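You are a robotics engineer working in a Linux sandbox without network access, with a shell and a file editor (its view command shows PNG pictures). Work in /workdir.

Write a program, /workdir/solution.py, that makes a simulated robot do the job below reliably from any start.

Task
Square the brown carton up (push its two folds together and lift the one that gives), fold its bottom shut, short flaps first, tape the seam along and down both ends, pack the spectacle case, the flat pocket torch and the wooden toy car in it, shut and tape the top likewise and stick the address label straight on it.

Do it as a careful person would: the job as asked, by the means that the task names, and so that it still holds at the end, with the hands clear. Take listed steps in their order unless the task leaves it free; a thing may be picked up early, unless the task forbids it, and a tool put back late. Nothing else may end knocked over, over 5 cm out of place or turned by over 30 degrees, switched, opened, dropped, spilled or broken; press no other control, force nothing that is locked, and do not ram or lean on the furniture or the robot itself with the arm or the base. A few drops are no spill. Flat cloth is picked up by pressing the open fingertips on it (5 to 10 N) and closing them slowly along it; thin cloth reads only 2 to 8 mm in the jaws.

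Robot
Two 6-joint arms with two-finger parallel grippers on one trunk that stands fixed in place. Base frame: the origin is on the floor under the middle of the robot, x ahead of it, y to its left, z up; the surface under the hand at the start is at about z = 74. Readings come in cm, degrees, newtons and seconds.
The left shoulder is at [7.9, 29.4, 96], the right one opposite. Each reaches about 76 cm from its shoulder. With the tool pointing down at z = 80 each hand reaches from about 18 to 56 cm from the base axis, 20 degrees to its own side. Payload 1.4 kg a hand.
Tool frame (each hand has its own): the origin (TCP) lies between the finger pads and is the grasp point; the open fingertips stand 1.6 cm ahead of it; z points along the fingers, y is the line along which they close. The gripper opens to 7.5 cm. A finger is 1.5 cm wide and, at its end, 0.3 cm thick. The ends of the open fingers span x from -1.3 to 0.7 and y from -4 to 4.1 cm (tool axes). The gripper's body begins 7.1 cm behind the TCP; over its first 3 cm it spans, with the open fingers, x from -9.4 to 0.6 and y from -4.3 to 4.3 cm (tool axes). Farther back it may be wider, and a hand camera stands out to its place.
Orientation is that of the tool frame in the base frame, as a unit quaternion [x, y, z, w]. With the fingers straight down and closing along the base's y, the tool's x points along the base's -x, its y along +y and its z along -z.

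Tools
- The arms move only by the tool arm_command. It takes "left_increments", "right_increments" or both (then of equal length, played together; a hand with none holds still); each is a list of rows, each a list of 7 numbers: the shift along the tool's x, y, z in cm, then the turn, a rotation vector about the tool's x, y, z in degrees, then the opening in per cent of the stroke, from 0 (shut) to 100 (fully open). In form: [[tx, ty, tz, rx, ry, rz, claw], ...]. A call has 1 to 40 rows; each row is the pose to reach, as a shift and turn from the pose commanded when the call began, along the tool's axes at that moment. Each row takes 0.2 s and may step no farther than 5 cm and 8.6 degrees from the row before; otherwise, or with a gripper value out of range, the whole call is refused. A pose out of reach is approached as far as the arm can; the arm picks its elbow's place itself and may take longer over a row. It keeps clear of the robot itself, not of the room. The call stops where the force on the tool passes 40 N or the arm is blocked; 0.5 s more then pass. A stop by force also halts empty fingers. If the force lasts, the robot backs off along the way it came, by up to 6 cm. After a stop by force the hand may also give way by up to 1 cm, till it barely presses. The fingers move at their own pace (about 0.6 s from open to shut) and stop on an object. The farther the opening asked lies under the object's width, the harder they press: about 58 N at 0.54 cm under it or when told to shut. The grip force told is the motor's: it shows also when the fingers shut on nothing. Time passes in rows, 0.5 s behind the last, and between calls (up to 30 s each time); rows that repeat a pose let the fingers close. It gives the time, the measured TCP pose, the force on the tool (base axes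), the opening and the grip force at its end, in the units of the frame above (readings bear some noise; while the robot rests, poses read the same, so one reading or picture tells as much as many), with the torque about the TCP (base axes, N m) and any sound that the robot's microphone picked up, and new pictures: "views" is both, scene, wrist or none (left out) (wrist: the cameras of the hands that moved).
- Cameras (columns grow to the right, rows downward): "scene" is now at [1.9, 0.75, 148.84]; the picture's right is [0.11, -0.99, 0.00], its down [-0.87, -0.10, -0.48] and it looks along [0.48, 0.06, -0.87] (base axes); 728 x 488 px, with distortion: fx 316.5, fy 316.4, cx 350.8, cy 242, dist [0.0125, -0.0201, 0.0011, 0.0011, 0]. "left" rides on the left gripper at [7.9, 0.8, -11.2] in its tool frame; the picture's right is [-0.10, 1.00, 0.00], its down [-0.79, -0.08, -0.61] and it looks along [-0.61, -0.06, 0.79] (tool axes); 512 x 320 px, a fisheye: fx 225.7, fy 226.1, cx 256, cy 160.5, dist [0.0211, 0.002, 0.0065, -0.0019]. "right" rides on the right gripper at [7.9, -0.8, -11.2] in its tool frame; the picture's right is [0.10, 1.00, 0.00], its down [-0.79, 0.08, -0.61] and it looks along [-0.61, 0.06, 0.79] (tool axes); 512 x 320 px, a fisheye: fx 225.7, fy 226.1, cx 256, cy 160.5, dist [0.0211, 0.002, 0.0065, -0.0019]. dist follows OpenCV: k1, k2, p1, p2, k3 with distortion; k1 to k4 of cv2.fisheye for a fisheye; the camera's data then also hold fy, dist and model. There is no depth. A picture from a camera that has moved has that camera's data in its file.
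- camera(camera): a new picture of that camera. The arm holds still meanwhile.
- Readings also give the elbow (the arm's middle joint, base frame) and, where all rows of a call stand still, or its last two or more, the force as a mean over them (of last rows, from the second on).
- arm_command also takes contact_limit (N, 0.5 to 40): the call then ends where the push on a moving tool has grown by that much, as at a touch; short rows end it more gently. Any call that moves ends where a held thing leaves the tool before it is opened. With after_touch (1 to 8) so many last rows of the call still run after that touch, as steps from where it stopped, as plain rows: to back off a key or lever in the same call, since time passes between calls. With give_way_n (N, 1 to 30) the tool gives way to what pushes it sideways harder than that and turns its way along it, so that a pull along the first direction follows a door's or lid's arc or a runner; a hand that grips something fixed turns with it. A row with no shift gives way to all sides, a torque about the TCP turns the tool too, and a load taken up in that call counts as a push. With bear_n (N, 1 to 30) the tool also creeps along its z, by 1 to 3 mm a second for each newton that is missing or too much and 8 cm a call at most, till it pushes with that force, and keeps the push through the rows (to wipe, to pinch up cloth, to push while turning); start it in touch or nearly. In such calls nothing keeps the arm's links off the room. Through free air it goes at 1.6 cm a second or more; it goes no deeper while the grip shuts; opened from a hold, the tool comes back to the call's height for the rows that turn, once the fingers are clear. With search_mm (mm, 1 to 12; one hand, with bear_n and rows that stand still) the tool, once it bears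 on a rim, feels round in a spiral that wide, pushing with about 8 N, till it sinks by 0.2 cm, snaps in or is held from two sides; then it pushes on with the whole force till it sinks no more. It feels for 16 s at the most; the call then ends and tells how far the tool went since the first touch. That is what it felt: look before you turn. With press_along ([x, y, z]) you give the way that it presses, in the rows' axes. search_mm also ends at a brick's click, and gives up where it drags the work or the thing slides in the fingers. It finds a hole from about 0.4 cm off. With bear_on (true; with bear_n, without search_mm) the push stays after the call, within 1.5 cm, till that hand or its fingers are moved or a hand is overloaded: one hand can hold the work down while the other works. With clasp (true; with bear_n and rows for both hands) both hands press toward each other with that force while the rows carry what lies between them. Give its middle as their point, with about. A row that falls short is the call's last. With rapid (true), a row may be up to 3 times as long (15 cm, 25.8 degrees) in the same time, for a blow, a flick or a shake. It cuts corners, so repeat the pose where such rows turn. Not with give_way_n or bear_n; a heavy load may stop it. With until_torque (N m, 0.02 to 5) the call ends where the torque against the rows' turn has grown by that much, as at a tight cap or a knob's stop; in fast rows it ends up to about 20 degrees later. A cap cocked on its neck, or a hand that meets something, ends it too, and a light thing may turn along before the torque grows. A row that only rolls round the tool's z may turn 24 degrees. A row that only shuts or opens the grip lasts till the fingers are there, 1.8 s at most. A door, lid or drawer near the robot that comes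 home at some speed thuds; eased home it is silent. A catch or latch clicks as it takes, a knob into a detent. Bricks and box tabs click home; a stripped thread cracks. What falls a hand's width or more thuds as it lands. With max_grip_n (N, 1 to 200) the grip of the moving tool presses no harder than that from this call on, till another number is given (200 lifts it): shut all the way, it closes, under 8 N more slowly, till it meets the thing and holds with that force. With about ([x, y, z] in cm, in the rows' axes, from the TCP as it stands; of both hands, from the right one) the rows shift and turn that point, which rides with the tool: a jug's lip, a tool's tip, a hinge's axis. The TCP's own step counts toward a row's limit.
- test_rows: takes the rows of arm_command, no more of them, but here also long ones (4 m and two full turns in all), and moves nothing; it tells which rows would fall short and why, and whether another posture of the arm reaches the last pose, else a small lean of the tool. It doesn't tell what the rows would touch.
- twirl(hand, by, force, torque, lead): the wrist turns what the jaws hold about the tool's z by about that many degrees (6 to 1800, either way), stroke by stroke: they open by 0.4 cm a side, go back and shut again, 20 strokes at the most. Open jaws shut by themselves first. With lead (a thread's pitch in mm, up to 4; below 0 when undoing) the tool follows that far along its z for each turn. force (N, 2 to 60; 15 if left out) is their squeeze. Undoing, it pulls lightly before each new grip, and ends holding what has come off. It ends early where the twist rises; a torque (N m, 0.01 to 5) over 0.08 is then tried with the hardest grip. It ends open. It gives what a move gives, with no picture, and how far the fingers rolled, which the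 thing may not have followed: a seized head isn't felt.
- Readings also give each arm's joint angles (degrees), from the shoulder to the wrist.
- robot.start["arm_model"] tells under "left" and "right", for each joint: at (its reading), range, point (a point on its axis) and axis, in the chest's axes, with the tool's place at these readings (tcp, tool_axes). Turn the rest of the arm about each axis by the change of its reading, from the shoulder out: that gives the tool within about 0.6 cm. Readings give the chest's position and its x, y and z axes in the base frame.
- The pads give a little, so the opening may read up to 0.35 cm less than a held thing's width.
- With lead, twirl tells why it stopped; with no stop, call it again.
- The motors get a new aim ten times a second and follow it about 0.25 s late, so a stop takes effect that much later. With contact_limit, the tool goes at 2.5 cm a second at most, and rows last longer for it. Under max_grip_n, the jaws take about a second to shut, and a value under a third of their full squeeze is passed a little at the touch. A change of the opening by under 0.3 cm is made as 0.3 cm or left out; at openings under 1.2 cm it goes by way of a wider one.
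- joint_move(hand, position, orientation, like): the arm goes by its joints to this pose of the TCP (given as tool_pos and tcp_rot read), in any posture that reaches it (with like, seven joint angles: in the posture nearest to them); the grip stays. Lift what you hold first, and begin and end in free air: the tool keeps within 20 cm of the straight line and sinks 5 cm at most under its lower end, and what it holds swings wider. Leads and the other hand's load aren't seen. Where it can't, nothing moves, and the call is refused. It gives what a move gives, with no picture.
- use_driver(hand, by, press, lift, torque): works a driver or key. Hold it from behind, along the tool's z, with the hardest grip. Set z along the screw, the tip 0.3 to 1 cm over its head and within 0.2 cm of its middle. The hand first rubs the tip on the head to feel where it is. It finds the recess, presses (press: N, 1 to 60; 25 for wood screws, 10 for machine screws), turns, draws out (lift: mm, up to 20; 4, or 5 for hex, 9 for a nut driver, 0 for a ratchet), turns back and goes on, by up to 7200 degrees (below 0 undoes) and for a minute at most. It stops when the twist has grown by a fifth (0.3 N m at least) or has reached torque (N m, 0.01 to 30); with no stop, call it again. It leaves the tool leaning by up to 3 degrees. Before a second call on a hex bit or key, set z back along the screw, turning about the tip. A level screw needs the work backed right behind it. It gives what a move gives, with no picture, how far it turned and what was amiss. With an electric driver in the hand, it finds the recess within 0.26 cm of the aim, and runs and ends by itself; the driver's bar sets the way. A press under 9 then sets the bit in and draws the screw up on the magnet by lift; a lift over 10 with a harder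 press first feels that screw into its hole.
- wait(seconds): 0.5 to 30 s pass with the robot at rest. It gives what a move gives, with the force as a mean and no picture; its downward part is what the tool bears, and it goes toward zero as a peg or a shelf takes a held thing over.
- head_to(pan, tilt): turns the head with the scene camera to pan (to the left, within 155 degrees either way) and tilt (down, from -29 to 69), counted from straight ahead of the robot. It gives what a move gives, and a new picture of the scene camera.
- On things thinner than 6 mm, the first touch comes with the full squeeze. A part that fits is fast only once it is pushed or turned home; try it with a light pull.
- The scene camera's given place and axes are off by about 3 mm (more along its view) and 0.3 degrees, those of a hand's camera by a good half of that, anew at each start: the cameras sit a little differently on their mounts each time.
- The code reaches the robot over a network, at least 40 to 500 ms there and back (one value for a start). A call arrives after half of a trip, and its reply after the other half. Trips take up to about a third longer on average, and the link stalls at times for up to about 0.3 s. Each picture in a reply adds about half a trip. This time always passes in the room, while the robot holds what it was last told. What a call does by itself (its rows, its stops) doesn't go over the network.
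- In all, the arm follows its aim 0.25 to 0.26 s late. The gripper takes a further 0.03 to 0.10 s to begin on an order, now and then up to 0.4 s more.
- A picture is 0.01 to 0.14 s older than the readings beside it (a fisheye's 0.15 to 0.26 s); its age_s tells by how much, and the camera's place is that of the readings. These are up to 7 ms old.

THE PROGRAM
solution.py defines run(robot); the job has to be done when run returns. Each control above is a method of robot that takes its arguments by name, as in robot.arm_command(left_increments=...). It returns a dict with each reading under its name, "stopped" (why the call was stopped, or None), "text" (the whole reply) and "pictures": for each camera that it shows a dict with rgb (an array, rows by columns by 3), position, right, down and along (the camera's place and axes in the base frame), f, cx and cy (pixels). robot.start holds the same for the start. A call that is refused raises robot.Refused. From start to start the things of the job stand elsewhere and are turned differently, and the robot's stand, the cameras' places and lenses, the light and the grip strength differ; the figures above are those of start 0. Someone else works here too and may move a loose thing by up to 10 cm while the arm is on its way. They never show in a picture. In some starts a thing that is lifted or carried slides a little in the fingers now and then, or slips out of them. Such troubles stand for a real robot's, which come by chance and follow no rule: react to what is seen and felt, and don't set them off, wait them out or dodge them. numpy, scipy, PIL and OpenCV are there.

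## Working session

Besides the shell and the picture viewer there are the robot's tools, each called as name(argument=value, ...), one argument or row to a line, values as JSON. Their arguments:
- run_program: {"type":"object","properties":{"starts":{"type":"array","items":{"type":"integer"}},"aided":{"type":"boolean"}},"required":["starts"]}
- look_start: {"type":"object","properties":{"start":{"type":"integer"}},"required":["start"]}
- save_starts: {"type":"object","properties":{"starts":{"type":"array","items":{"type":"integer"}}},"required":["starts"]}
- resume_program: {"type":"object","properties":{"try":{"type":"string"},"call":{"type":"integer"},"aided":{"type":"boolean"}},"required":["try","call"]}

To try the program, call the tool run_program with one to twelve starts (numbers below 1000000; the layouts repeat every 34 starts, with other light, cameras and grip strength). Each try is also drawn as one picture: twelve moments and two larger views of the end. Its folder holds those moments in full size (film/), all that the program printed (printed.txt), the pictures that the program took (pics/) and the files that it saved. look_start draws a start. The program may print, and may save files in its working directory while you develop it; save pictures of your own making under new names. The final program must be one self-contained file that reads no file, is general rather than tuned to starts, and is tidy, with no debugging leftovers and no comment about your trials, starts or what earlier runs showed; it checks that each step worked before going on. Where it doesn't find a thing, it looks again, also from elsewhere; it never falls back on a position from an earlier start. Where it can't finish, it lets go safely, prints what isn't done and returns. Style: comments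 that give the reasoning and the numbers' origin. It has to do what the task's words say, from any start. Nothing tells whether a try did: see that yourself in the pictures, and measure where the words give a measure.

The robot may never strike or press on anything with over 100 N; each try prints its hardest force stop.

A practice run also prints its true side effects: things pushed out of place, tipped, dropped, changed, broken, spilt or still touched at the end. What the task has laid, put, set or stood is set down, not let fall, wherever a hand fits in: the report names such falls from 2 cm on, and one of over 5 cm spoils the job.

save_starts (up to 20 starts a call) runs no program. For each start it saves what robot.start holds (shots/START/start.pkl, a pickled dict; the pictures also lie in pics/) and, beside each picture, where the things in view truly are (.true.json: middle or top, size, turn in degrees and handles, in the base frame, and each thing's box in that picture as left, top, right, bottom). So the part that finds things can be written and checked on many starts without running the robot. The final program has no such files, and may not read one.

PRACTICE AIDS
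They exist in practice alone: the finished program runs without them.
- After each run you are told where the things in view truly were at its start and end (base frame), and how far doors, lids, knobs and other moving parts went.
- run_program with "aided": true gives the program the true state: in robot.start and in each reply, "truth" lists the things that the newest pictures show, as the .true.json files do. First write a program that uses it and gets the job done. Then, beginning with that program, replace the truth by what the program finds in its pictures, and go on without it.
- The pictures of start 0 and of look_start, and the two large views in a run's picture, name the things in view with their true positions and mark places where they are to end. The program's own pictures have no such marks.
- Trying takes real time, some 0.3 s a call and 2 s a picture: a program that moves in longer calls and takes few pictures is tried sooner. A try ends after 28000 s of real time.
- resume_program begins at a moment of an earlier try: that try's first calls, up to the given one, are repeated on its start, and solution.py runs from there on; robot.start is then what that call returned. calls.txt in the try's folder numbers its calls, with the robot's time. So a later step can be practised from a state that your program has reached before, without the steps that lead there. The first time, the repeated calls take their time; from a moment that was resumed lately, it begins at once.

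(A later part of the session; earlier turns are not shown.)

run_program(
  starts=[0,3,17,20,1,22,9,7],
  aided=true,
)

```text
start 0: the program ran to its end; ended at 519 s after 239 calls; force stops 0; side effects: lost carton left bottom is still touched; lost gun is still touched; lost carton back bottom is still touched; picture: runs/075_start0/film.png
truly, at the start (base frame, cm): brown carton middle [37.0, -12.0, 74.2], turned -90.0 degrees; spectacle case middle [32.8, 26.2, 75.7], turned -44.0 degrees; brown carton inside top [32.5, -12.0, 82.3], turned -90.0 degrees; flat pocket torch middle [51.1, 25.9, 75.5], turned 157.0 degrees; wooden toy car middle [27.4, 6.9, 75.9], turned -165.0 degrees; address label middle [56.5, 13.0, 81.5], turned -90.0 degrees; brown carton left bottom flap middle [28.3, -9.0, 74.8], turned to 0.0 degrees (shut 90.0, open 0.0); brown carton front bottom flap middle [27.9, -12.0, 74.2], turned to 0.0 degrees (shut 90.0, open 0.0); brown carton left wall middle [37.0, -9.0, 74.8], turned to 2.0 degrees (shut 90.0, open 0.0); brown carton back bottom flap middle [27.9, -28.0, 75.1], turned to 0.0 degrees (shut 90.0, open 0.0); label feeder middle [59.1, 13.0, 77.7], turned -90.0 degrees; brown carton left top flap middle [45.7, -9.0, 74.8], turned to 0.0 degrees (shut 90.0, open 0.0); brown carton back wall middle [37.0, -28.0, 75.1], turned to 178.0 degrees (shut 90.0, open 0.0); brown carton front top flap middle [46.1, -12.0, 74.2], turned to 0.0 degrees (shut 90.0, open 0.0); brown carton back top flap middle [46.1, -28.0, 75.1], turned to 0.0 degrees (shut 90.0, open 0.0)
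truly, at the end (base frame, cm): brown carton middle [25.4, -35.5, 87.1], turned -58.0 degrees; spectacle case middle [32.8, 26.2, 75.7], turned -44.0 degrees; wooden toy car middle [25.5, 15.1, 75.9], turned -96.0 degrees; brown carton left bottom flap middle [28.5, -24.9, 90.2], turned to 112.7 degrees (shut 90.0, open 0.0); blue tape gun middle [39.0, -62.7, 79.6], turned 7.0 degrees; brown carton left wall middle [26.5, -21.7, 87.1], turned to 89.5 degrees (shut 90.0, open 0.0); brown carton back bottom flap middle [37.7, -28.1, 95.7], turned to 30.1 degrees (shut 90.0, open 0.0); brown carton back wall middle [39.4, -27.0, 87.1], turned to 90.5 degrees (shut 90.0, open 0.0); brown carton front bottom flap middle [27.5, -34.2, 95.4], turned to 37.9 degrees (shut 90.0, open 0.0); brown carton left top flap middle [26.5, -21.7, 78.4], turned to -0.7 degrees (shut 90.0, open 0.0); brown carton back top flap middle [39.9, -26.7, 78.0], turned to -9.1 degrees (shut 90.0, open 0.0); brown carton right wall middle [38.2, -40.8, 87.1], turned to 89.5 degrees (shut 90.0, open 0.0); brown carton front top flap middle [25.4, -35.5, 78.0], turned to 0.9 degrees (shut 90.0, open 0.0); brown carton right top flap middle [38.2, -40.8, 78.4], turned to 0.9 degrees (shut 90.0, open 0.0)
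truly, parts that move: brown carton left bottom flap turns from 90 (shut) to 0 (open) degrees: 0 at the start, -1.8 to 127.8 on the way, 112.7 at the end; brown carton front bottom flap turns from 90 (shut) to 0 (open) degrees: 0 at the start, -38.2 to 73 on the way, 37.9 at the end; brown carton left wall turns from 90 (shut) to 0 (open) degrees: 2 at the start, 2 to 132.9 on the way, 89.5 at the end; brown carton back bottom flap turns from 90 (shut) to 0 (open) degrees: 0 at the start, -11.5 to 75.5 on the way, 30.1 at the end; brown carton left top flap turns from 90 (shut) to 0 (open) degrees: 0 at the start, -0.7 to 0 on the way, -0.7 at the end; brown carton back wall turns from 90 (shut) to 0 (open) degrees: 178 at the start, 47.1 to 178 on the way, 90.5 at the end; brown carton front top flap turns from 90 (shut) to 0 (open) degrees: 0 at the start, -3.9 to 10.7 on the way, 0.9 at the end; brown carton back top flap turns from 90 (shut) to 0 (open) degrees: 0 at the start, -20.4 to 1.5 on the way, -9.1 at the end

start 3: the program ran to its end; ended at 626 s after 292 calls; force stops 0; side effects: lost label feed is still touched; picture: runs/075_start3/film.png
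truly, at the start (base frame, cm): brown carton middle [47.0, -17.0, 74.2], turned -90.0 degrees; spectacle case middle [41.6, 19.4, 75.7], turned -20.0 degrees; brown carton inside top [42.5, -17.0, 82.3], turned -90.0 degrees; flat pocket torch middle [54.1, 8.8, 75.5], turned -91.0 degrees; wooden toy car middle [31.1, 7.2, 75.9], turned 86.0 degrees; address label middle [66.5, 8.0, 81.5], turned -90.0 degrees; brown carton front bottom flap middle [37.9, -17.0, 74.2], turned to 0.0 degrees (shut 90.0, open 0.0); brown carton left bottom flap middle [38.3, -14.0, 74.8], turned to 0.0 degrees (shut 90.0, open 0.0); brown carton back bottom flap middle [37.9, -33.0, 75.1], turned to 0.0 degrees (shut 90.0, open 0.0); brown carton left wall middle [47.0, -14.0, 74.8], turned to 2.0 degrees (shut 90.0, open 0.0); brown carton back wall middle [47.0, -33.0, 75.1], turned to 178.0 degrees (shut 90.0, open 0.0); brown carton left top flap middle [55.7, -14.0, 74.8], turned to 0.0 degrees (shut 90.0, open 0.0); brown carton front top flap middle [56.1, -17.0, 74.2], turned to 0.0 degrees (shut 90.0, open 0.0); brown carton back top flap middle [56.1, -33.0, 75.1], turned to 0.0 degrees (shut 90.0, open 0.0)
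truly, at the end (base frame, cm): brown carton middle [52.8, -19.1, 79.2], turned -59.0 degrees; flat pocket torch middle [57.7, 8.7, 75.5], turned -92.0 degrees; wooden toy car middle [31.1, 7.2, 75.9], turned 86.0 degrees; address label middle [72.9, 11.9, 81.5], turned -129.0 degrees; label feeder middle [69.2, 8.1, 77.7], turned -91.0 degrees; brown carton front top flap middle [52.7, -19.2, 88.4], turned to 1.2 degrees (shut 90.0, open 0.0); brown carton left wall middle [40.0, -13.8, 79.2], turned to 89.8 degrees (shut 90.0, open 0.0); brown carton left top flap middle [40.0, -13.8, 88.0], turned to -0.8 degrees (shut 90.0, open 0.0); brown carton back bottom flap middle [42.3, -25.6, 74.2], turned to 90.2 degrees (shut 90.0, open 0.0); brown carton back wall middle [38.8, -27.7, 79.2], turned to 90.2 degrees (shut 90.0, open 0.0); brown carton right wall middle [51.6, -33.0, 79.2], turned to 89.8 degrees (shut 90.0, open 0.0)
truly, parts that move: brown carton front bottom flap turns from 90 (shut) to 0 (open) degrees: 0 at the start, -40.1 to 90.3 on the way, 90.2 at the end; brown carton left bottom flap turns from 90 (shut) to 0 (open) degrees: 0 at the start, 0 to 91.9 on the way, 89.9 at the end; brown carton back bottom flap turns from 90 (shut) to 0 (open) degrees: 0 at the start, -14.2 to 90.2 on the way, 90.2 at the end; brown carton left wall turns from 90 (shut) to 0 (open) degrees: 2 at the start, 2 to 131 on the way, 89.8 at the end; brown carton back wall turns from 90 (shut) to 0 (open) degrees: 178 at the start, 49 to 178 on the way, 90.2 at the end; brown carton left top flap turns from 90 (shut) to 0 (open) degrees: 0 at the start, -0.9 to 0 on the way, -0.8 at the end; brown carton front top flap turns from 90 (shut) to 0 (open) degrees: 0 at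 the start, -9.6 to 4.2 on the way, 1.2 at the end; brown carton back top flap turns from 90 (shut) to 0 (open) degrees: 0 at the start, -3.5 to 1.3 on the way, 1.2 at the end

start 17: the program ran to its end; ended at 677 s after 303 calls; force stops 0; side effects: lost carton back bottom is still touched; lost gun is still touched; picture: runs/075_start17/film.png
truly, at the start (base frame, cm): brown carton middle [38.9, -14.5, 74.2], turned -73.0 degrees; spectacle case middle [38.2, 25.8, 75.7], turned -132.0 degrees; brown carton inside top [34.6, -15.8, 82.3], turned -73.0 degrees; flat pocket torch middle [45.1, 8.0, 75.5], turned 57.0 degrees; wooden toy car middle [31.4, 5.1, 75.9], turned -76.0 degrees; address label middle [54.1, 25.2, 81.5], turned -127.0 degrees; brown carton left bottom flap middle [29.6, -14.2, 74.8], turned to 0.0 degrees (shut 90.0, open 0.0); brown carton front bottom flap middle [30.1, -17.2, 74.2], turned to 0.0 degrees (shut 90.0, open 0.0); brown carton left wall middle [38.0, -11.6, 74.8], turned to 2.0 degrees (shut 90.0, open 0.0); brown carton left top flap middle [46.4, -9.1, 74.8], turned to 0.0 degrees (shut 90.0, open 0.0); brown carton front top flap middle [47.6, -11.9, 74.2], turned to 0.0 degrees (shut 90.0, open 0.0); brown carton back bottom flap middle [34.7, -32.5, 75.1], turned to 0.0 degrees (shut 90.0, open 0.0); brown carton back wall middle [43.5, -29.8, 75.1], turned to 178.0 degrees (shut 90.0, open 0.0); brown carton back top flap middle [52.2, -27.2, 75.1], turned to 0.0 degrees (shut 90.0, open 0.0); label feeder middle [56.1, 23.6, 77.7], turned -127.0 degrees; blue tape gun middle [42.6, -52.7, 76.9], turned 10.0 degrees
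truly, at the end (base frame, cm): brown carton middle [42.5, -30.9, 87.1], turned -48.0 degrees; spectacle case middle [38.2, 25.8, 75.7], turned -132.0 degrees; brown carton inside top [48.5, -25.3, 91.6], turned -48.0 degrees; flat pocket torch middle [45.1, 8.0, 75.5], turned 57.0 degrees; wooden toy car middle [31.1, 8.8, 75.9], turned -153.0 degrees; brown carton left bottom flap middle [43.7, -20.1, 92.0], turned to 87.2 degrees (shut 90.0, open 0.0); blue tape gun middle [42.4, -63.1, 80.4], turned 14.0 degrees; brown carton left wall middle [41.0, -17.1, 87.1], turned to 89.9 degrees (shut 90.0, open 0.0); brown carton front bottom flap middle [44.8, -28.7, 94.8], turned to 51.2 degrees (shut 90.0, open 0.0); brown carton left top flap middle [40.9, -17.0, 78.4], turned to -0.7 degrees (shut 90.0, open 0.0); brown carton back top flap middle [54.6, -19.7, 78.0], turned to -1.4 degrees (shut 90.0, open 0.0); brown carton front top flap middle [42.5, -30.8, 78.0], turned to 0.2 degrees (shut 90.0, open 0.0); brown carton right top flap middle [56.0, -33.5, 78.4], turned to 0.8 degrees (shut 90.0, open 0.0); carton leaflet middle [78.9, -14.1, 87.3], turned -96.0 degrees; label feeder middle [56.1, 23.6, 77.7], turned -127.0 degrees
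truly, parts that move: brown carton left bottom flap turns from 90 (shut) to 0 (open) degrees: 0 at the start, 0 to 96.4 on the way, 87.2 at the end; brown carton front bottom flap turns from 90 (shut) to 0 (open) degrees: 0 at the start, -38.1 to 90.3 on the way, 51.2 at the end; brown carton left wall turns from 90 (shut) to 0 (open) degrees: 2 at the start, 2 to 132.1 on the way, 89.9 at the end; brown carton left top flap turns from 90 (shut) to 0 (open) degrees: 0 at the start, -0.8 to 0 on the way, -0.7 at the end; brown carton front top flap turns from 90 (shut) to 0 (open) degrees: 0 at the start, -1.3 to 5.2 on the way, 0.2 at the end; brown carton back bottom flap turns from 90 (shut) to 0 (open) degrees: 0 at the start, -13.8 to 90.3 on the way, 50.7 at the end; brown carton back wall turns from 90 (shut) to 0 (open) degrees: 178 at the start, 47.9 to 178 on the way, 90 at the end; brown carton back top flap turns from 90 (shut) to 0 (open) degrees: 0 at the start, -11 to 1.2 on the way, -1.4 at the end

start 20: the program ran to its end; ended at 630 s after 300 calls; force stops 0; side effects: lost carton back bottom is still touched; lost gun is still touched; picture: runs/075_start20/film.png
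truly, at the start (base frame, cm): brown carton middle [47.2, -10.7, 74.2], turned -68.0 degrees; spectacle case middle [44.3, 32.7, 75.7], turned 171.0 degrees; brown carton inside top [43.0, -12.4, 82.3], turned -68.0 degrees; flat pocket torch middle [54.4, 11.1, 75.5], turned 144.0 degrees; wooden toy car middle [40.5, 12.3, 75.9], turned 93.0 degrees; address label middle [67.2, 21.6, 81.5], turned -82.0 degrees; brown carton left bottom flap middle [37.9, -11.2, 74.8], turned to 0.0 degrees (shut 90.0, open 0.0); brown carton front bottom flap middle [38.7, -14.2, 74.2], turned to 0.0 degrees (shut 90.0, open 0.0); brown carton left wall middle [46.0, -7.9, 74.8], turned to 2.0 degrees (shut 90.0, open 0.0); brown carton back bottom flap middle [44.8, -28.9, 75.1], turned to 0.0 degrees (shut 90.0, open 0.0); brown carton left top flap middle [54.1, -4.6, 74.8], turned to 0.0 degrees (shut 90.0, open 0.0); brown carton front top flap middle [55.6, -7.2, 74.2], turned to 0.0 degrees (shut 90.0, open 0.0); brown carton back wall middle [53.3, -25.5, 75.1], turned to 178.0 degrees (shut 90.0, open 0.0); brown carton back top flap middle [61.7, -22.0, 75.1], turned to 0.0 degrees (shut 90.0, open 0.0)
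truly, at the end (base frame, cm): brown carton middle [35.1, -28.5, 87.1], turned -53.0 degrees; brown carton inside top [41.6, -23.6, 91.6], turned -53.0 degrees; flat pocket torch middle [51.8, 18.2, 75.5], turned 151.0 degrees; wooden toy car middle [40.5, 12.3, 75.9], turned 93.0 degrees; address label middle [67.2, 21.6, 81.5], turned -82.0 degrees; brown carton back bottom flap middle [46.6, -20.1, 95.7], turned to 31.4 degrees (shut 90.0, open 0.0); brown carton left bottom flap middle [37.4, -18.0, 92.0], turned to 87.3 degrees (shut 90.0, open 0.0); blue tape gun middle [46.4, -59.8, 79.9], turned 23.0 degrees; brown carton left wall middle [35.0, -14.7, 87.1], turned to 89.3 degrees (shut 90.0, open 0.0); brown carton back wall middle [48.3, -18.9, 87.1], turned to 90.7 degrees (shut 90.0, open 0.0); brown carton front bottom flap middle [37.4, -26.8, 95.1], turned to 45.2 degrees (shut 90.0, open 0.0); brown carton left top flap middle [35.0, -14.7, 78.4], turned to -0.8 degrees (shut 90.0, open 0.0); brown carton back top flap middle [48.6, -18.6, 78.0], turned to -5.0 degrees (shut 90.0, open 0.0); brown carton front top flap middle [35.1, -28.4, 78.0], turned to 1.2 degrees (shut 90.0, open 0.0); brown carton right top flap middle [48.3, -32.6, 78.4], turned to 0.9 degrees (shut 90.0, open 0.0); carton leaflet middle [81.8, -17.3, 87.3], turned -100.0 degrees
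truly, parts that move: brown carton left bottom flap turns from 90 (shut) to 0 (open) degrees: 0 at the start, -0.4 to 105.6 on the way, 87.3 at the end; brown carton front bottom flap turns from 90 (shut) to 0 (open) degrees: 0 at the start, -37.1 to 90.2 on the way, 45.2 at the end; brown carton left wall turns from 90 (shut) to 0 (open) degrees: 2 at the start, 2 to 127.7 on the way, 89.3 at the end; brown carton back bottom flap turns from 90 (shut) to 0 (open) degrees: 0 at the start, -14.9 to 77.1 on the way, 31.4 at the end; brown carton left top flap turns from 90 (shut) to 0 (open) degrees: 0 at the start, -0.8 to 0 on the way, -0.8 at the end; brown carton front top flap turns from 90 (shut) to 0 (open) degrees: 0 at the start, -4.8 to 8.5 on the way, 1.2 at the end; brown carton back wall turns from 90 (shut) to 0 (open) degrees: 178 at the start, 52.3 to 178 on the way, 90.7 at the end; brown carton back top flap turns from 90 (shut) to 0 (open) degrees: 0 at the start, -16.2 to 5.1 on the way, -5 at the end

start 1: the program ran to its end; ended at 642 s after 317 calls; force stops 0; side effects: lost carton left bottom is still touched; lost carton back bottom is still touched; lost gun is still touched; picture: runs/075_start1/film.png
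truly, at the start (base frame, cm): brown carton middle [49.8, -10.0, 74.2], turned -83.0 degrees; spectacle case middle [57.0, 23.7, 75.7], turned -165.0 degrees; brown carton inside top [45.4, -10.5, 82.3], turned -83.0 degrees; flat pocket torch middle [46.6, 11.4, 75.5], turned -27.0 degrees; wooden toy car middle [31.8, 3.1, 75.9], turned -92.0 degrees; address label middle [66.5, 7.7, 81.5], turned -64.0 degrees; brown carton front bottom flap middle [40.7, -11.1, 74.2], turned to 0.0 degrees (shut 90.0, open 0.0); brown carton back bottom flap middle [42.6, -26.9, 75.1], turned to 0.0 degrees (shut 90.0, open 0.0); brown carton left bottom flap middle [40.8, -8.0, 74.8], turned to 0.0 degrees (shut 90.0, open 0.0); brown carton back wall middle [51.7, -25.9, 75.1], turned to 178.0 degrees (shut 90.0, open 0.0); brown carton left wall middle [49.4, -7.0, 74.8], turned to 2.0 degrees (shut 90.0, open 0.0); brown carton front top flap middle [58.9, -8.9, 74.2], turned to 0.0 degrees (shut 90.0, open 0.0); brown carton left top flap middle [58.1, -6.0, 74.8], turned to 0.0 degrees (shut 90.0, open 0.0); brown carton back top flap middle [60.7, -24.8, 75.1], turned to 0.0 degrees (shut 90.0, open 0.0); label feeder middle [68.9, 8.9, 77.7], turned -64.0 degrees; blue tape gun middle [45.8, -54.8, 76.9], turned 24.0 degrees
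truly, at the end (base frame, cm): brown carton middle [31.1, -30.6, 87.1], turned -60.0 degrees; spectacle case middle [57.0, 23.7, 75.7], turned -165.0 degrees; flat pocket torch middle [43.0, 18.0, 75.5], turned -31.0 degrees; wooden toy car middle [30.9, 14.8, 75.9], turned -121.0 degrees; address label middle [66.5, 7.7, 81.5], turned -64.0 degrees; brown carton left bottom flap middle [34.6, -20.4, 92.1], turned to 86.7 degrees (shut 90.0, open 0.0); blue tape gun middle [45.6, -59.7, 80.2], turned 23.0 degrees; brown carton left wall middle [32.6, -16.8, 87.1], turned to 89.5 degrees (shut 90.0, open 0.0); brown carton front bottom flap middle [33.4, -29.3, 95.3], turned to 40.1 degrees (shut 90.0, open 0.0); brown carton left top flap middle [32.6, -16.8, 78.4], turned to -0.7 degrees (shut 90.0, open 0.0); brown carton back top flap middle [45.4, -22.4, 78.0], turned to -1.2 degrees (shut 90.0, open 0.0); brown carton front top flap middle [31.2, -30.5, 78.0], turned to 1.2 degrees (shut 90.0, open 0.0); brown carton right top flap middle [43.8, -36.1, 78.4], turned to 1.1 degrees (shut 90.0, open 0.0); carton leaflet middle [78.0, -22.7, 87.3], turned -89.0 degrees; label feeder middle [68.9, 8.9, 77.7], turned -64.0 degrees
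truly, parts that move: brown carton front bottom flap turns from 90 (shut) to 0 (open) degrees: 0 at the start, -36.8 to 75.7 on the way, 40.1 at the end; brown carton back bottom flap turns from 90 (shut) to 0 (open) degrees: 0 at the start, -14.2 to 76.2 on the way, 31.9 at the end; brown carton left bottom flap turns from 90 (shut) to 0 (open) degrees: 0 at the start, -1.6 to 105.4 on the way, 86.7 at the end; brown carton back wall turns from 90 (shut) to 0 (open) degrees: 178 at the start, 52 to 178 on the way, 90.5 at the end; brown carton left wall turns from 90 (shut) to 0 (open) degrees: 2 at the start, 2 to 128 on the way, 89.5 at the end; brown carton front top flap turns from 90 (shut) to 0 (open) degrees: 0 at the start, -3 to 3.5 on the way, 1.2 at the end; brown carton left top flap turns from 90 (shut) to 0 (open) degrees: 0 at the start, -0.7 to 6 on the way, -0.7 at the end; brown carton back top flap turns from 90 (shut) to 0 (open) degrees: 0 at the start, -9.7 to 1.9 on the way, -1.2 at the end

start 22: the program ran to its end; ended at 162 s after 62 calls; force stops 1, the hardest at 48 N; side effects: lost car is still touched; picture: runs/075_start22/film.png
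truly, at the start (base frame, cm): brown carton middle [35.2, -26.7, 74.2], turned -87.0 degrees; spectacle case middle [49.2, 10.9, 75.7], turned 88.0 degrees; brown carton inside top [30.7, -27.0, 82.3], turned -87.0 degrees; flat pocket torch middle [44.0, -3.9, 75.5], turned -33.0 degrees; wooden toy car middle [30.1, 5.4, 75.9], turned 115.0 degrees; address label middle [60.7, -11.5, 81.5], turned -64.0 degrees; brown carton left bottom flap middle [26.3, -24.2, 74.8], turned to 0.0 degrees (shut 90.0, open 0.0); brown carton front bottom flap middle [26.1, -27.3, 74.2], turned to 0.0 degrees (shut 90.0, open 0.0); brown carton left wall middle [35.0, -23.7, 74.8], turned to 2.0 degrees (shut 90.0, open 0.0); brown carton left top flap middle [43.7, -23.2, 74.8], turned to 0.0 degrees (shut 90.0, open 0.0); brown carton back bottom flap middle [27.0, -43.2, 75.1], turned to 0.0 degrees (shut 90.0, open 0.0); brown carton front top flap middle [44.3, -26.2, 74.2], turned to 0.0 degrees (shut 90.0, open 0.0); brown carton back wall middle [36.1, -42.7, 75.1], turned to 178.0 degrees (shut 90.0, open 0.0); brown carton back top flap middle [45.2, -42.1, 75.1], turned to 0.0 degrees (shut 90.0, open 0.0); label feeder middle [63.0, -10.3, 77.7], turned -64.0 degrees
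truly, at the end (base frame, cm): brown carton middle [40.5, -27.5, 74.2], turned -128.0 degrees; spectacle case middle [49.2, 10.9, 75.7], turned 88.0 degrees; brown carton inside top [37.0, -24.8, 82.3], turned -128.0 degrees; flat pocket torch middle [37.9, 10.7, 75.5], turned 118.0 degrees; wooden toy car middle [30.3, 5.0, 75.9], turned 115.0 degrees; address label middle [60.7, -11.5, 81.5], turned -64.0 degrees; brown carton front bottom flap middle [33.3, -22.0, 74.2], turned to 0.2 degrees (shut 90.0, open 0.0); brown carton left bottom flap middle [37.0, -17.8, 80.2], turned to 0.0 degrees (shut 90.0, open 0.0); brown carton left wall middle [43.9, -23.2, 80.2], turned to 45.4 degrees (shut 90.0, open 0.0); brown carton back bottom flap middle [26.5, -30.9, 85.8], turned to 1.6 degrees (shut 90.0, open 0.0); brown carton right bottom flap middle [23.4, -35.5, 79.9], turned to -1.0 degrees (shut 90.0, open 0.0); brown carton back wall middle [33.7, -36.4, 86.0], turned to 134.6 degrees (shut 90.0, open 0.0); brown carton right wall middle [30.3, -40.8, 79.9], turned to 45.4 degrees (shut 90.0, open 0.0); brown carton left top flap middle [50.8, -28.5, 80.2], turned to 0.0 degrees (shut 90.0, open 0.0); brown carton front top flap middle [47.8, -33.1, 74.2], turned to 0.9 degrees (shut 90.0, open 0.0); brown carton back top flap middle [40.9, -42.0, 86.0], turned to 0.0 degrees (shut 90.0, open 0.0)
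truly, parts that move: brown carton left bottom flap turns from 90 (shut) to 0 (open) degrees: 0 at the start, 0 to 0 on the way, 0 at the end; brown carton front bottom flap turns from 90 (shut) to 0 (open) degrees: 0 at the start, 0 to 0.2 on the way, 0.2 at the end; brown carton left wall turns from 90 (shut) to 0 (open) degrees: 2 at the start, 2 to 107.1 on the way, 45.4 at the end; brown carton left top flap turns from 90 (shut) to 0 (open) degrees: 0 at the start, 0 to 0 on the way, 0 at the end; brown carton back bottom flap turns from 90 (shut) to 0 (open) degrees: 0 at the start, -1.7 to 1.6 on the way, 1.6 at the end; brown carton front top flap turns from 90 (shut) to 0 (open) degrees: 0 at the start, 0 to 0.9 on the way, 0.9 at the end; brown carton back wall turns from 90 (shut) to 0 (open) degrees: 178 at the start, 72.9 to 178 on the way, 134.6 at the end; brown carton back top flap turns from 90 (shut) to 0 (open) degrees: 0 at the start, 0 to 0 on the way, 0 at the end

start 9: the program ran to its end; ended at 115 s after 46 calls; force stops 0; side effects: none; picture: runs/075_start9/film.png
truly, at the start (base frame, cm): brown carton middle [34.7, -10.1, 74.2], turned -88.0 degrees; spectacle case middle [27.8, 28.4, 75.7], turned 161.0 degrees; brown carton inside top [30.3, -10.3, 82.3], turned -88.0 degrees; flat pocket torch middle [48.2, 21.3, 75.5], turned 55.0 degrees; wooden toy car middle [35.1, 13.2, 75.9], turned -26.0 degrees; address label middle [59.4, 11.4, 81.5], turned -82.0 degrees; brown carton left bottom flap middle [25.9, -7.4, 74.8], turned to 0.0 degrees (shut 90.0, open 0.0); brown carton front bottom flap middle [25.6, -10.4, 74.2], turned to 0.0 degrees (shut 90.0, open 0.0); brown carton left wall middle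 [34.6, -7.1, 74.8], turned to 2.0 degrees (shut 90.0, open 0.0); brown carton left top flap middle [43.4, -6.8, 74.8], turned to 0.0 degrees (shut 90.0, open 0.0); brown carton back bottom flap middle [26.2, -26.4, 75.1], turned to 0.0 degrees (shut 90.0, open 0.0); brown carton front top flap middle [43.9, -9.8, 74.2], turned to 0.0 degrees (shut 90.0, open 0.0); brown carton back wall middle [35.3, -26.1, 75.1], turned to 178.0 degrees (shut 90.0, open 0.0); label feeder middle [62.0, 11.8, 77.7], turned -82.0 degrees; brown carton back top flap middle [44.4, -25.8, 75.1], turned to 0.0 degrees (shut 90.0, open 0.0)
truly, at the end (base frame, cm): brown carton middle [40.7, -18.7, 74.2], turned -114.0 degrees; spectacle case middle [27.8, 28.4, 75.7], turned 161.0 degrees; brown carton inside top [36.6, -16.9, 82.3], turned -114.0 degrees; flat pocket torch middle [48.2, 21.3, 75.5], turned 55.0 degrees; wooden toy car middle [35.1, 13.2, 75.9], turned -26.0 degrees; address label middle [59.4, 11.4, 81.5], turned -82.0 degrees; brown carton left bottom flap middle [34.5, -11.1, 78.9], turned to 0.8 degrees (shut 90.0, open 0.0); brown carton front bottom flap middle [32.3, -15.0, 74.2], turned to 0.0 degrees (shut 90.0, open 0.0); brown carton back bottom flap middle [27.0, -27.2, 83.4], turned to 0.0 degrees (shut 90.0, open 0.0); brown carton left wall middle [42.5, -14.6, 78.9], turned to 33.5 degrees (shut 90.0, open 0.0); brown carton right bottom flap middle [25.6, -31.5, 78.6], turned to -0.0 degrees (shut 90.0, open 0.0); brown carton back wall middle [35.4, -30.9, 83.4], turned to 146.5 degrees (shut 90.0, open 0.0); brown carton right wall middle [33.6, -35.0, 78.6], turned to 33.5 degrees (shut 90.0, open 0.0); brown carton left top flap middle [50.5,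 -18.1, 78.9], turned to 0.0 degrees (shut 90.0, open 0.0); brown carton front top flap middle [49.1, -22.3, 74.2], turned to 0.0 degrees (shut 90.0, open 0.0); brown carton back top flap middle [43.7, -34.6, 83.4], turned to 0.0 degrees (shut 90.0, open 0.0)
truly, parts that move: brown carton left bottom flap turns from 90 (shut) to 0 (open) degrees: 0 at the start, 0 to 0.8 on the way, 0.8 at the end; brown carton front bottom flap turns from 90 (shut) to 0 (open) degrees: 0 at the start, 0 to 0 on the way, 0 at the end; brown carton left wall turns from 90 (shut) to 0 (open) degrees: 2 at the start, 2 to 107.4 on the way, 33.5 at the end; brown carton left top flap turns from 90 (shut) to 0 (open) degrees: 0 at the start, 0 to 0 on the way, 0 at the end; brown carton back bottom flap turns from 90 (shut) to 0 (open) degrees: 0 at the start, 0 to 0 on the way, 0 at the end; brown carton front top flap turns from 90 (shut) to 0 (open) degrees: 0 at the start, 0 to 0 on the way, 0 at the end; brown carton back wall turns from 90 (shut) to 0 (open) degrees: 178 at the start, 72.6 to 178 on the way, 146.5 at the end; brown carton back top flap turns from 90 (shut) to 0 (open) degrees: 0 at the start, 0 to 0 on the way, 0 at the end

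start 7: the program ran to its end; ended at 770 s after 326 calls; force stops 0; side effects: lost carton back bottom is still touched; lost gun is still touched; picture: runs/075_start7/film.png
truly, at the start (base frame, cm): brown carton middle [46.8, -14.3, 74.2], turned -60.0 degrees; spectacle case middle [51.3, 24.5, 75.7], turned -100.0 degrees; brown carton inside top [43.0, -16.5, 82.3], turned -60.0 degrees; flat pocket torch middle [49.4, 6.7, 75.5], turned 129.0 degrees; wooden toy car middle [40.0, 25.6, 75.9], turned 18.0 degrees; address label middle [68.4, 10.2, 81.5], turned -63.0 degrees; brown carton left bottom flap middle [37.8, -16.1, 74.8], turned to 0.0 degrees (shut 90.0, open 0.0); brown carton front bottom flap middle [38.9, -18.9, 74.2], turned to 0.0 degrees (shut 90.0, open 0.0); brown carton left wall middle [45.3, -11.7, 74.8], turned to 2.0 degrees (shut 90.0, open 0.0); brown carton back bottom flap middle [46.9, -32.7, 75.1], turned to 0.0 degrees (shut 90.0, open 0.0); brown carton left top flap middle [52.9, -7.3, 74.8], turned to 0.0 degrees (shut 90.0, open 0.0); brown carton front top flap middle [54.7, -9.7, 74.2], turned to 0.0 degrees (shut 90.0, open 0.0); brown carton back wall middle [54.8, -28.1, 75.1], turned to 178.0 degrees (shut 90.0, open 0.0); brown carton back top flap middle [62.7, -23.6, 75.1], turned to 0.0 degrees (shut 90.0, open 0.0)
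truly, at the end (base frame, cm): brown carton middle [31.3, -33.0, 87.1], turned -51.0 degrees; spectacle case middle [51.3, 24.5, 75.7], turned -100.0 degrees; brown carton inside top [37.7, -27.8, 91.6], turned -51.0 degrees; flat pocket torch middle [43.0, 12.8, 75.5], turned 119.0 degrees; address label middle [68.4, 10.2, 81.5], turned -63.0 degrees; blue tape gun middle [51.9, -54.9, 81.0], turned 28.0 degrees; brown carton left bottom flap middle [33.2, -22.3, 92.1], turned to 86.3 degrees (shut 90.0, open 0.0); brown carton back bottom flap middle [42.5, -24.0, 95.7], turned to 30.4 degrees (shut 90.0, open 0.0); brown carton left wall middle [30.6, -19.1, 87.1], turned to 89.6 degrees (shut 90.0, open 0.0); brown carton front bottom flap middle [33.3, -31.4, 95.4], turned to 37.6 degrees (shut 90.0, open 0.0); brown carton back wall middle [44.1, -22.7, 87.1], turned to 90.4 degrees (shut 90.0, open 0.0); brown carton left top flap middle [30.6, -19.1, 78.4], turned to -1.1 degrees (shut 90.0, open 0.0); brown carton right top flap middle [44.7, -36.5, 78.4], turned to 0.8 degrees (shut 90.0, open 0.0); brown carton back top flap middle [44.5, -22.3, 78.0], turned to -8.8 degrees (shut 90.0, open 0.0); brown carton right wall middle [44.8, -36.5, 87.1], turned to 89.6 degrees (shut 90.0, open 0.0); brown carton front top flap middle [31.3, -33.0, 78.0], turned to 0.3 degrees (shut 90.0, open 0.0)
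truly, parts that move: brown carton left bottom flap turns from 90 (shut) to 0 (open) degrees: 0 at the start, 0 to 103.8 on the way, 86.3 at the end; brown carton front bottom flap turns from 90 (shut) to 0 (open) degrees: 0 at the start, -38.1 to 70.6 on the way, 37.6 at the end; brown carton left wall turns from 90 (shut) to 0 (open) degrees: 2 at the start, 2 to 131.1 on the way, 89.6 at the end; brown carton back bottom flap turns from 90 (shut) to 0 (open) degrees: 0 at the start, -12.7 to 69.5 on the way, 30.4 at the end; brown carton left top flap turns from 90 (shut) to 0 (open) degrees: 0 at the start, -1.1 to 0 on the way, -1.1 at the end; brown carton front top flap turns from 90 (shut) to 0 (open) degrees: 0 at the start, -1.3 to 11.6 on the way, 0.3 at the end; brown carton back wall turns from 90 (shut) to 0 (open) degrees: 178 at the start, 48.9 to 178 on the way, 90.4 at the end; brown carton back top flap turns from 90 (shut) to 0 (open) degrees: 0 at the start, -20.6 to 3.9 on the way, -8.8 at the end
```

```bash
cd /workdir && for s in 0 3 17 20; do echo "## $s"; grep -v '^ *$' runs/075_start$s/printed.txt | grep -v "^   seen" | cut -c1-190 | tail -22; done
```

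```text
## 0
== survey #3 t8 cpu1
== moved wooden toy car #23 t54 cpu7
== moved tape gun #37 t74 cpu7
== square_up #100 t174 cpu15
== stand_up #107 t194 cpu16
== set_square #121 t232 cpu17
== bend_short_flap #130 t258 cpu18
== iron_short_flap #136 t279 cpu18
== bend_short_flap #146 t304 cpu19
== iron_short_flap #152 t326 cpu19
== spread_near_flap #167 t354 cpu20
== hold_short_flaps #170 t364 cpu21
== finish_long_flap #181 t395 cpu21
== finish_long_flap #193 t423 cpu22
== shut_end #194 t430 cpu23
#238 t516 l [ 33.5 -20.8  92.5] e [ 3.  -3.4  4.6] 14 F [ 0. -1.  2.] w 3.56 stopped in row 6 (left hand): the held thing left the tool; the commanded pose is now the  stopped in row 6 (left
FAILED Stopped('a move was stopped: stopped in row 6 (left hand): the held thing left the tool; the commanded pose is now the measured one') ['tape_seam:2091', 'press_long_flaps:1934']
## 3
== turn_over #232 t522 cpu23
== moved spectacle case #247 t546 cpu24
== pack_good spectacle case #266 t580 cpu25
  plan -1.1 move the flat pocket torch () left [49.  0.]
  !! margin 280 left -5.2 [-18.  80. -76.  76. -28.  71.] take
#280 t604 l [56.7  9.1 81.4] e [-1.5  0.1  0.7] 3 F [-6.  1. 10.] w 7.39  left hand out of reach, approached as far as the arm can: row 1 (row 1: the arm can't take that pose from this postu
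  !! margin 281 left -7.2 [-18.  80. -76.  78. -29.  70.] take
#281 t605 l [57.   9.  81.6] e [-0.9  0.2  0.3] 1 F [-5.  0. 11.] w 7.39  left hand out of reach, approached as far as the arm can: row 1 (row 1: the arm can't take that pose from this postu
  !! margin 282 left -5.6 [-18.  80. -76.  77. -29.  70.] take
#282 t606 l [56.9  9.  81.5] e [-1.   0.2  0.3] 0 F [-8.  1.  8.] w 7.39  left hand out of reach, approached as far as the arm can: row 1 (row 1: the arm can't take that pose from this postu
  !! margin 283 left -1.7 [-18.  85. -76.  72. -29.  71.] take
#283 t607 l [56.   8.9 80. ] e [-1.9  0.1  3.3] 4 F [-11.   2.  14.] w 7.33  left hand out of reach, approached as far as the arm can: row 3 (row 3: the arm can't take that pose from this po
  !! margin 284 left -7.9 [-17.  83. -76.  77. -30.  70.] take
#284 t608 l [56.   8.9 80. ] e [-1.5  0.1  1.5] 0 F [-13.   3.  16.] w 7.33  left hand out of reach, approached as far as the arm can: row 1 (row 1: the arm can't take that pose from this po
  !! margin 285 left -7.7 [-17.  83. -76.  77. -30.  70.] take
#285 t609 l [56.   8.9 80. ] e [-1.5  0.1  1.5] 0 F [-12.   2.  16.] w 7.33  left hand out of reach, approached as far as the arm can: row 1 (row 1: the arm can't take that pose from this po
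  !! margin 286 left -1.3 [-18.  79. -72.  76. -30.  70.] take
  !! margin 287 left -1.3 [-18.  79. -72.  76. -30.  70.] let_go
  !! margin 288 left -6.9 [-18.  75. -76.  85. -30.  70.] let_go
  plan -1.3 move the flat pocket torch () left [46.  0.]
  !! margin 289 left -1.5 [-18.  75. -75.  83. -29.  62.] take
FAILED Failed('the left arm does not get through') ['pack:2281', 'pack_good:2246', 'move_good:1259', 'take_good:1214', 'take:1146', 'travel:650']
## 17
#9 t27 l [30.8  5.2 81.1] e [-0.1 -0.1 -0.1] 0 F [-0. -1. -0.] w 0.96 stopped in row 3 (left hand): the held thing left the tool; the commanded pose is now the  stopped in row 3 (left hand):
== moved wooden toy car #28 t65 cpu8
== moved tape gun #40 t87 cpu8
== slide_carton #71 t128 cpu9
== square_up #104 t191 cpu10
== stand_up #111 t211 cpu11
== set_square #125 t252 cpu13
== bend_short_flap #134 t279 cpu13
== iron_short_flap #140 t301 cpu14
== bend_short_flap #150 t328 cpu14
== iron_short_flap #156 t351 cpu15
== spread_near_flap #171 t382 cpu16
== hold_short_flaps #174 t393 cpu17
== finish_long_flap #185 t425 cpu17
== finish_long_flap #197 t455 cpu18
== shut_end #198 t463 cpu19
== press_long_flaps #212 t487 cpu20
  plan -0.8 hold the carton for the tape (9, 20, -95, -45) l mate@3=0.1
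   heard 258 snap
== draw_tape #259 t571 cpu21
#302 t673 l [ 45.2 -16.1  96.4] e [ 0.6 -0.2 -4.2] 2 F [ 1. -1.  0.] w 3.55 stopped in row 8 (left hand): the held thing left the tool; the commanded pose is now the  stopped in row 8 (left 
FAILED Stopped('a move was stopped: stopped in row 8 (left hand): the held thing left the tool; the commanded pose is now the measured one') ['tape_seam:2091', 'press_long_flaps:1940']
## 20
== survey #3 t8 cpu1
== moved tape gun #15 t36 cpu8
== moved flat pocket torch #94 t161 cpu11
== square_up #180 t303 cpu14
== stand_up #187 t325 cpu15
== set_square #201 t364 cpu16
== bend_short_flap #210 t390 cpu16
== iron_short_flap #216 t413 cpu17
== bend_short_flap #226 t439 cpu17
== iron_short_flap #232 t461 cpu18
== spread_near_flap #247 t491 cpu19
  plan -0.8 hold the short flaps (0, 20, 3) r work10/ball30@3=-0.4
== hold_short_flaps #250 t501 cpu19
== finish_long_flap #261 t533 cpu20
== finish_long_flap #273 t563 cpu22
== shut_end #274 t570 cpu22
#299 t627 l [ 41.6 -15.1  98.2] e [-0.   0.1 -2.4] 1 F [ 1. -0. -1.] w 3.5 stopped in row 9 (left hand): the held thing left the tool; the commanded pose is now the  stopped in row 9 (left h
FAILED Stopped('a move was stopped: stopped in row 9 (left hand): the held thing left the tool; the commanded pose is now the measured one') ['tape_seam:2091', 'press_long_flaps:1940']
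```

```bash
cd /workdir && for s in 1 7 22 9; do echo "## $s"; grep -v '^ *$' runs/075_start$s/printed.txt | cut -c1-190 | tail -20; done
```

```text
## 1
   seen [ 43.9 -21.2  87. ] -44 90 moved [-0.7  0.5] err [ 0.4  0.6 -0.4] -1 true shear [89.4] tilt 91
   seen [ 45.6 -22.7  87. ] -56 90 moved [-0.4  0.3] err [ 0.5  0.6 -0.4] -1 true shear [89.4] tilt 91
== spread_near_flap #268 t517 cpu18
   seen [ 46.1 -22.4  87. ] -57 90 moved [0.5 0.3] err [-0.   0.9 -0. ] 1 true shear [92.5] tilt 90
  plan -0.6 hold the short flaps (8, 20, 2) r mate@1=-0.0
== hold_short_flaps #271 t527 cpu19
   seen [ 46.1 -22.4  87. ] -58 90 moved [-0.  0.] err [ 0.2  0.9 -0.2] 0 true shear [91.8] tilt 90
   seen [ 46.  -22.8  87. ] -57 90 moved [0.  0.2] err [ 0.1  0.9 -0. ] 0 true shear [91.7] tilt 90
== finish_long_flap #282 t559 cpu20
   seen [ 46.1 -22.8  87. ] -57 90 moved [ 0. -0.] err [ 0.1  0.9 -0. ] 0 true shear [91.7] tilt 90
   seen [ 46.9 -22.4  87. ] -58 90 moved [0.9 0.4] err [ 0.3  0.6 -0. ] 0 true shear [90.0] tilt 90
   seen [ 46.4 -22.9  87. ] -57 90 moved [0.4 0.1] err [ 0.4  0.6 -0. ] -1 true shear [90.0] tilt 90
== finish_long_flap #294 t588 cpu21
== shut_end #295 t595 cpu22
   seen [ 46.4 -22.9  87. ] -56 90 moved [ 0. -0.] err [ 0.4  0.5 -0. ] 0 true shear [90.0] tilt 90
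   seen [ 43.5 -24.9  87. ] -55 90 moved [-2.9 -1.9] err [ 0.4  0.7 -0. ] 0 true shear [89.5] tilt 90
   seen [ 41.8 -23.8  87. ] -59 90 moved [-1.7  1.1] err [ 0.3  0.5 -0. ] 0 true shear [89.6] tilt 90
   seen [ 41.8 -23.8  87. ] -59 90 moved [ 0.1 -0. ] err [ 0.3  0.5 -0. ] 0 true shear [89.6] tilt 90
#316 t639 l [ 39.6 -16.7  94.5] e [ 4.7 -3.5  6.4] 19 F [ 1. -1.  1.] w 3.56 stopped in row 4 (left hand): the held thing left the tool; the commanded pose is now the  stopped in row 4 (left
FAILED Stopped('a move was stopped: stopped in row 4 (left hand): the held thing left the tool; the commanded pose is now the measured one') ['tape_seam:2091', 'press_long_flaps:1934']
## 7
   seen [ 45.7 -22.9  87. ] -57 90 moved [-0.3  0.1] err [ 0.1  0.  -0. ] 0 true shear [88.2] tilt 90
== finish_long_flap #264 t610 cpu32
   seen [ 45.9 -23.2  87. ] -56 90 moved [ 0.2 -0.3] err [ 0.3 -0.3 -0. ] 1 true shear [88.2] tilt 90
   seen [ 48.  -21.4  87. ] -53 90 moved [2.1 1.8] err [ 0.1  0.  -0.2] 0 true shear [89.1] tilt 90
   seen [ 46.6 -22.6  87. ] -55 90 moved [0.6 0.4] err [ 0.   0.1 -0. ] 1 true shear [89.6] tilt 90
== finish_long_flap #276 t642 cpu33
== shut_end #277 t650 cpu33
   seen [ 46.6 -22.7  87. ] -56 90 moved [-0.  -0.1] err [ 0.1  0.2 -0. ] 0 true shear [89.6] tilt 90
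   seen [ 44.3 -24.4  87. ] -56 90 moved [-2.2 -1.8] err [ 0.1  0.6 -0. ] -1 true shear [89.9] tilt 91
   seen [ 42.8 -24.1  87. ] -53 90 moved [-1.6  0.3] err [ 0.1  0.1 -0. ] 0 true shear [89.5] tilt 90
   seen [ 42.7 -24.   87. ] -53 90 moved [-0.1  0.1] err [-0.   0.2 -0. ] 0 true shear [89.5] tilt 90
   seen [ 40.5 -25.8  87. ] -52 90 moved [-2.3 -1.7] err [0.1 0.3 0. ] 1 true shear [89.7] tilt 91
   seen [ 40.6 -25.8  87. ] -51 90 moved [ 0.1 -0.1] err [ 0.1  0.1 -0. ] 0 true shear [89.5] tilt 90
   seen [ 40.5 -25.7  87. ] -51 90 moved [-0.1  0.1] err [ 0.   0.2 -0. ] 0 true shear [89.5] tilt 90
   seen [ 38.4 -27.6  87. ] -50 90 moved [-2.2 -1.7] err [-0.1  0.  -0. ] 1 true shear [89.7] tilt 91
   seen [ 39.  -26.8  87. ] -49 90 moved [0.6 0.7] err [ 0.1  0.1 -0. ] 1 true shear [89.6] tilt 90
   seen [ 38.9 -26.7  87. ] -49 90 moved [-0.1  0.1] err [-0.   0.3 -0. ] 1 true shear [89.6] tilt 90
   seen [ 36.8 -28.6  87. ] -49 90 moved [-2.2 -1.8] err [0. 0. 0.] 1 true shear [89.6] tilt 90
   seen [ 37.7 -27.7  87. ] -50 90 moved [0.9 0.9] err [ 0.1  0.1 -0. ] 1 true shear [89.6] tilt 90
FAILED Failed('the long flaps do not go down') ['tape_seam:2091', 'press_long_flaps:1944']
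## 22
== survey #3 t8 cpu1
== moved flat pocket torch #18 t67 cpu20
  plan -1.1 reach the carton's folds ((20, 40, 0, 0), (20, 0, 0, 0)) l label@7=-0.1 r own@5=0.8
   seen [ 36.8 -32.5  80.2] -128 46 moved [1.3 0.9] err [-0.3 -0.7 -0. ] 0 true shear [45.4] tilt 0
== square_up #59 t149 cpu21
  plan -1.0 stand the carton up (25, 6, -70, 6.2) l work6/ball23@9=-0.3
#61 t158 l [ 26.5 -14.1  78.6] e [ 1.9  8.4 -7.5] 85 F [-2.  2.  4.] w 7.49 stopped in row 20 (left hand): the force on the tool passed its limit at 48 N (the reading stopped in row 20 (left
FAILED Stopped('a move was stopped: stopped in row 20 (left hand): the force on the tool passed its limit at 48 N (the readings are from after the stop); the commanded pose is now the measur
## 9
== survey #3 t9 cpu1
   seen [ 38.9 -23.7  80.4] -117 49 moved [0.5 1.6] err [ 0.   0.1 -0. ] 0 true shear [48.7] tilt 0
== square_up #42 t102 cpu31
  plan -2.4 stand the carton up (35, 7, -75, 7) l own@0=0.1
   seen [ 38.  -24.7  78.9] -114 35 moved [-0.8 -1. ] err [ 0.  0. -0.] 0 true shear [33.5] tilt 0
  plan -8.3 stand the carton up (15, 7, -75, 6.2) l work11/ball23@2=-3.5
FAILED Failed('found no way to stand the carton up') ['stand_up:1704']
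```

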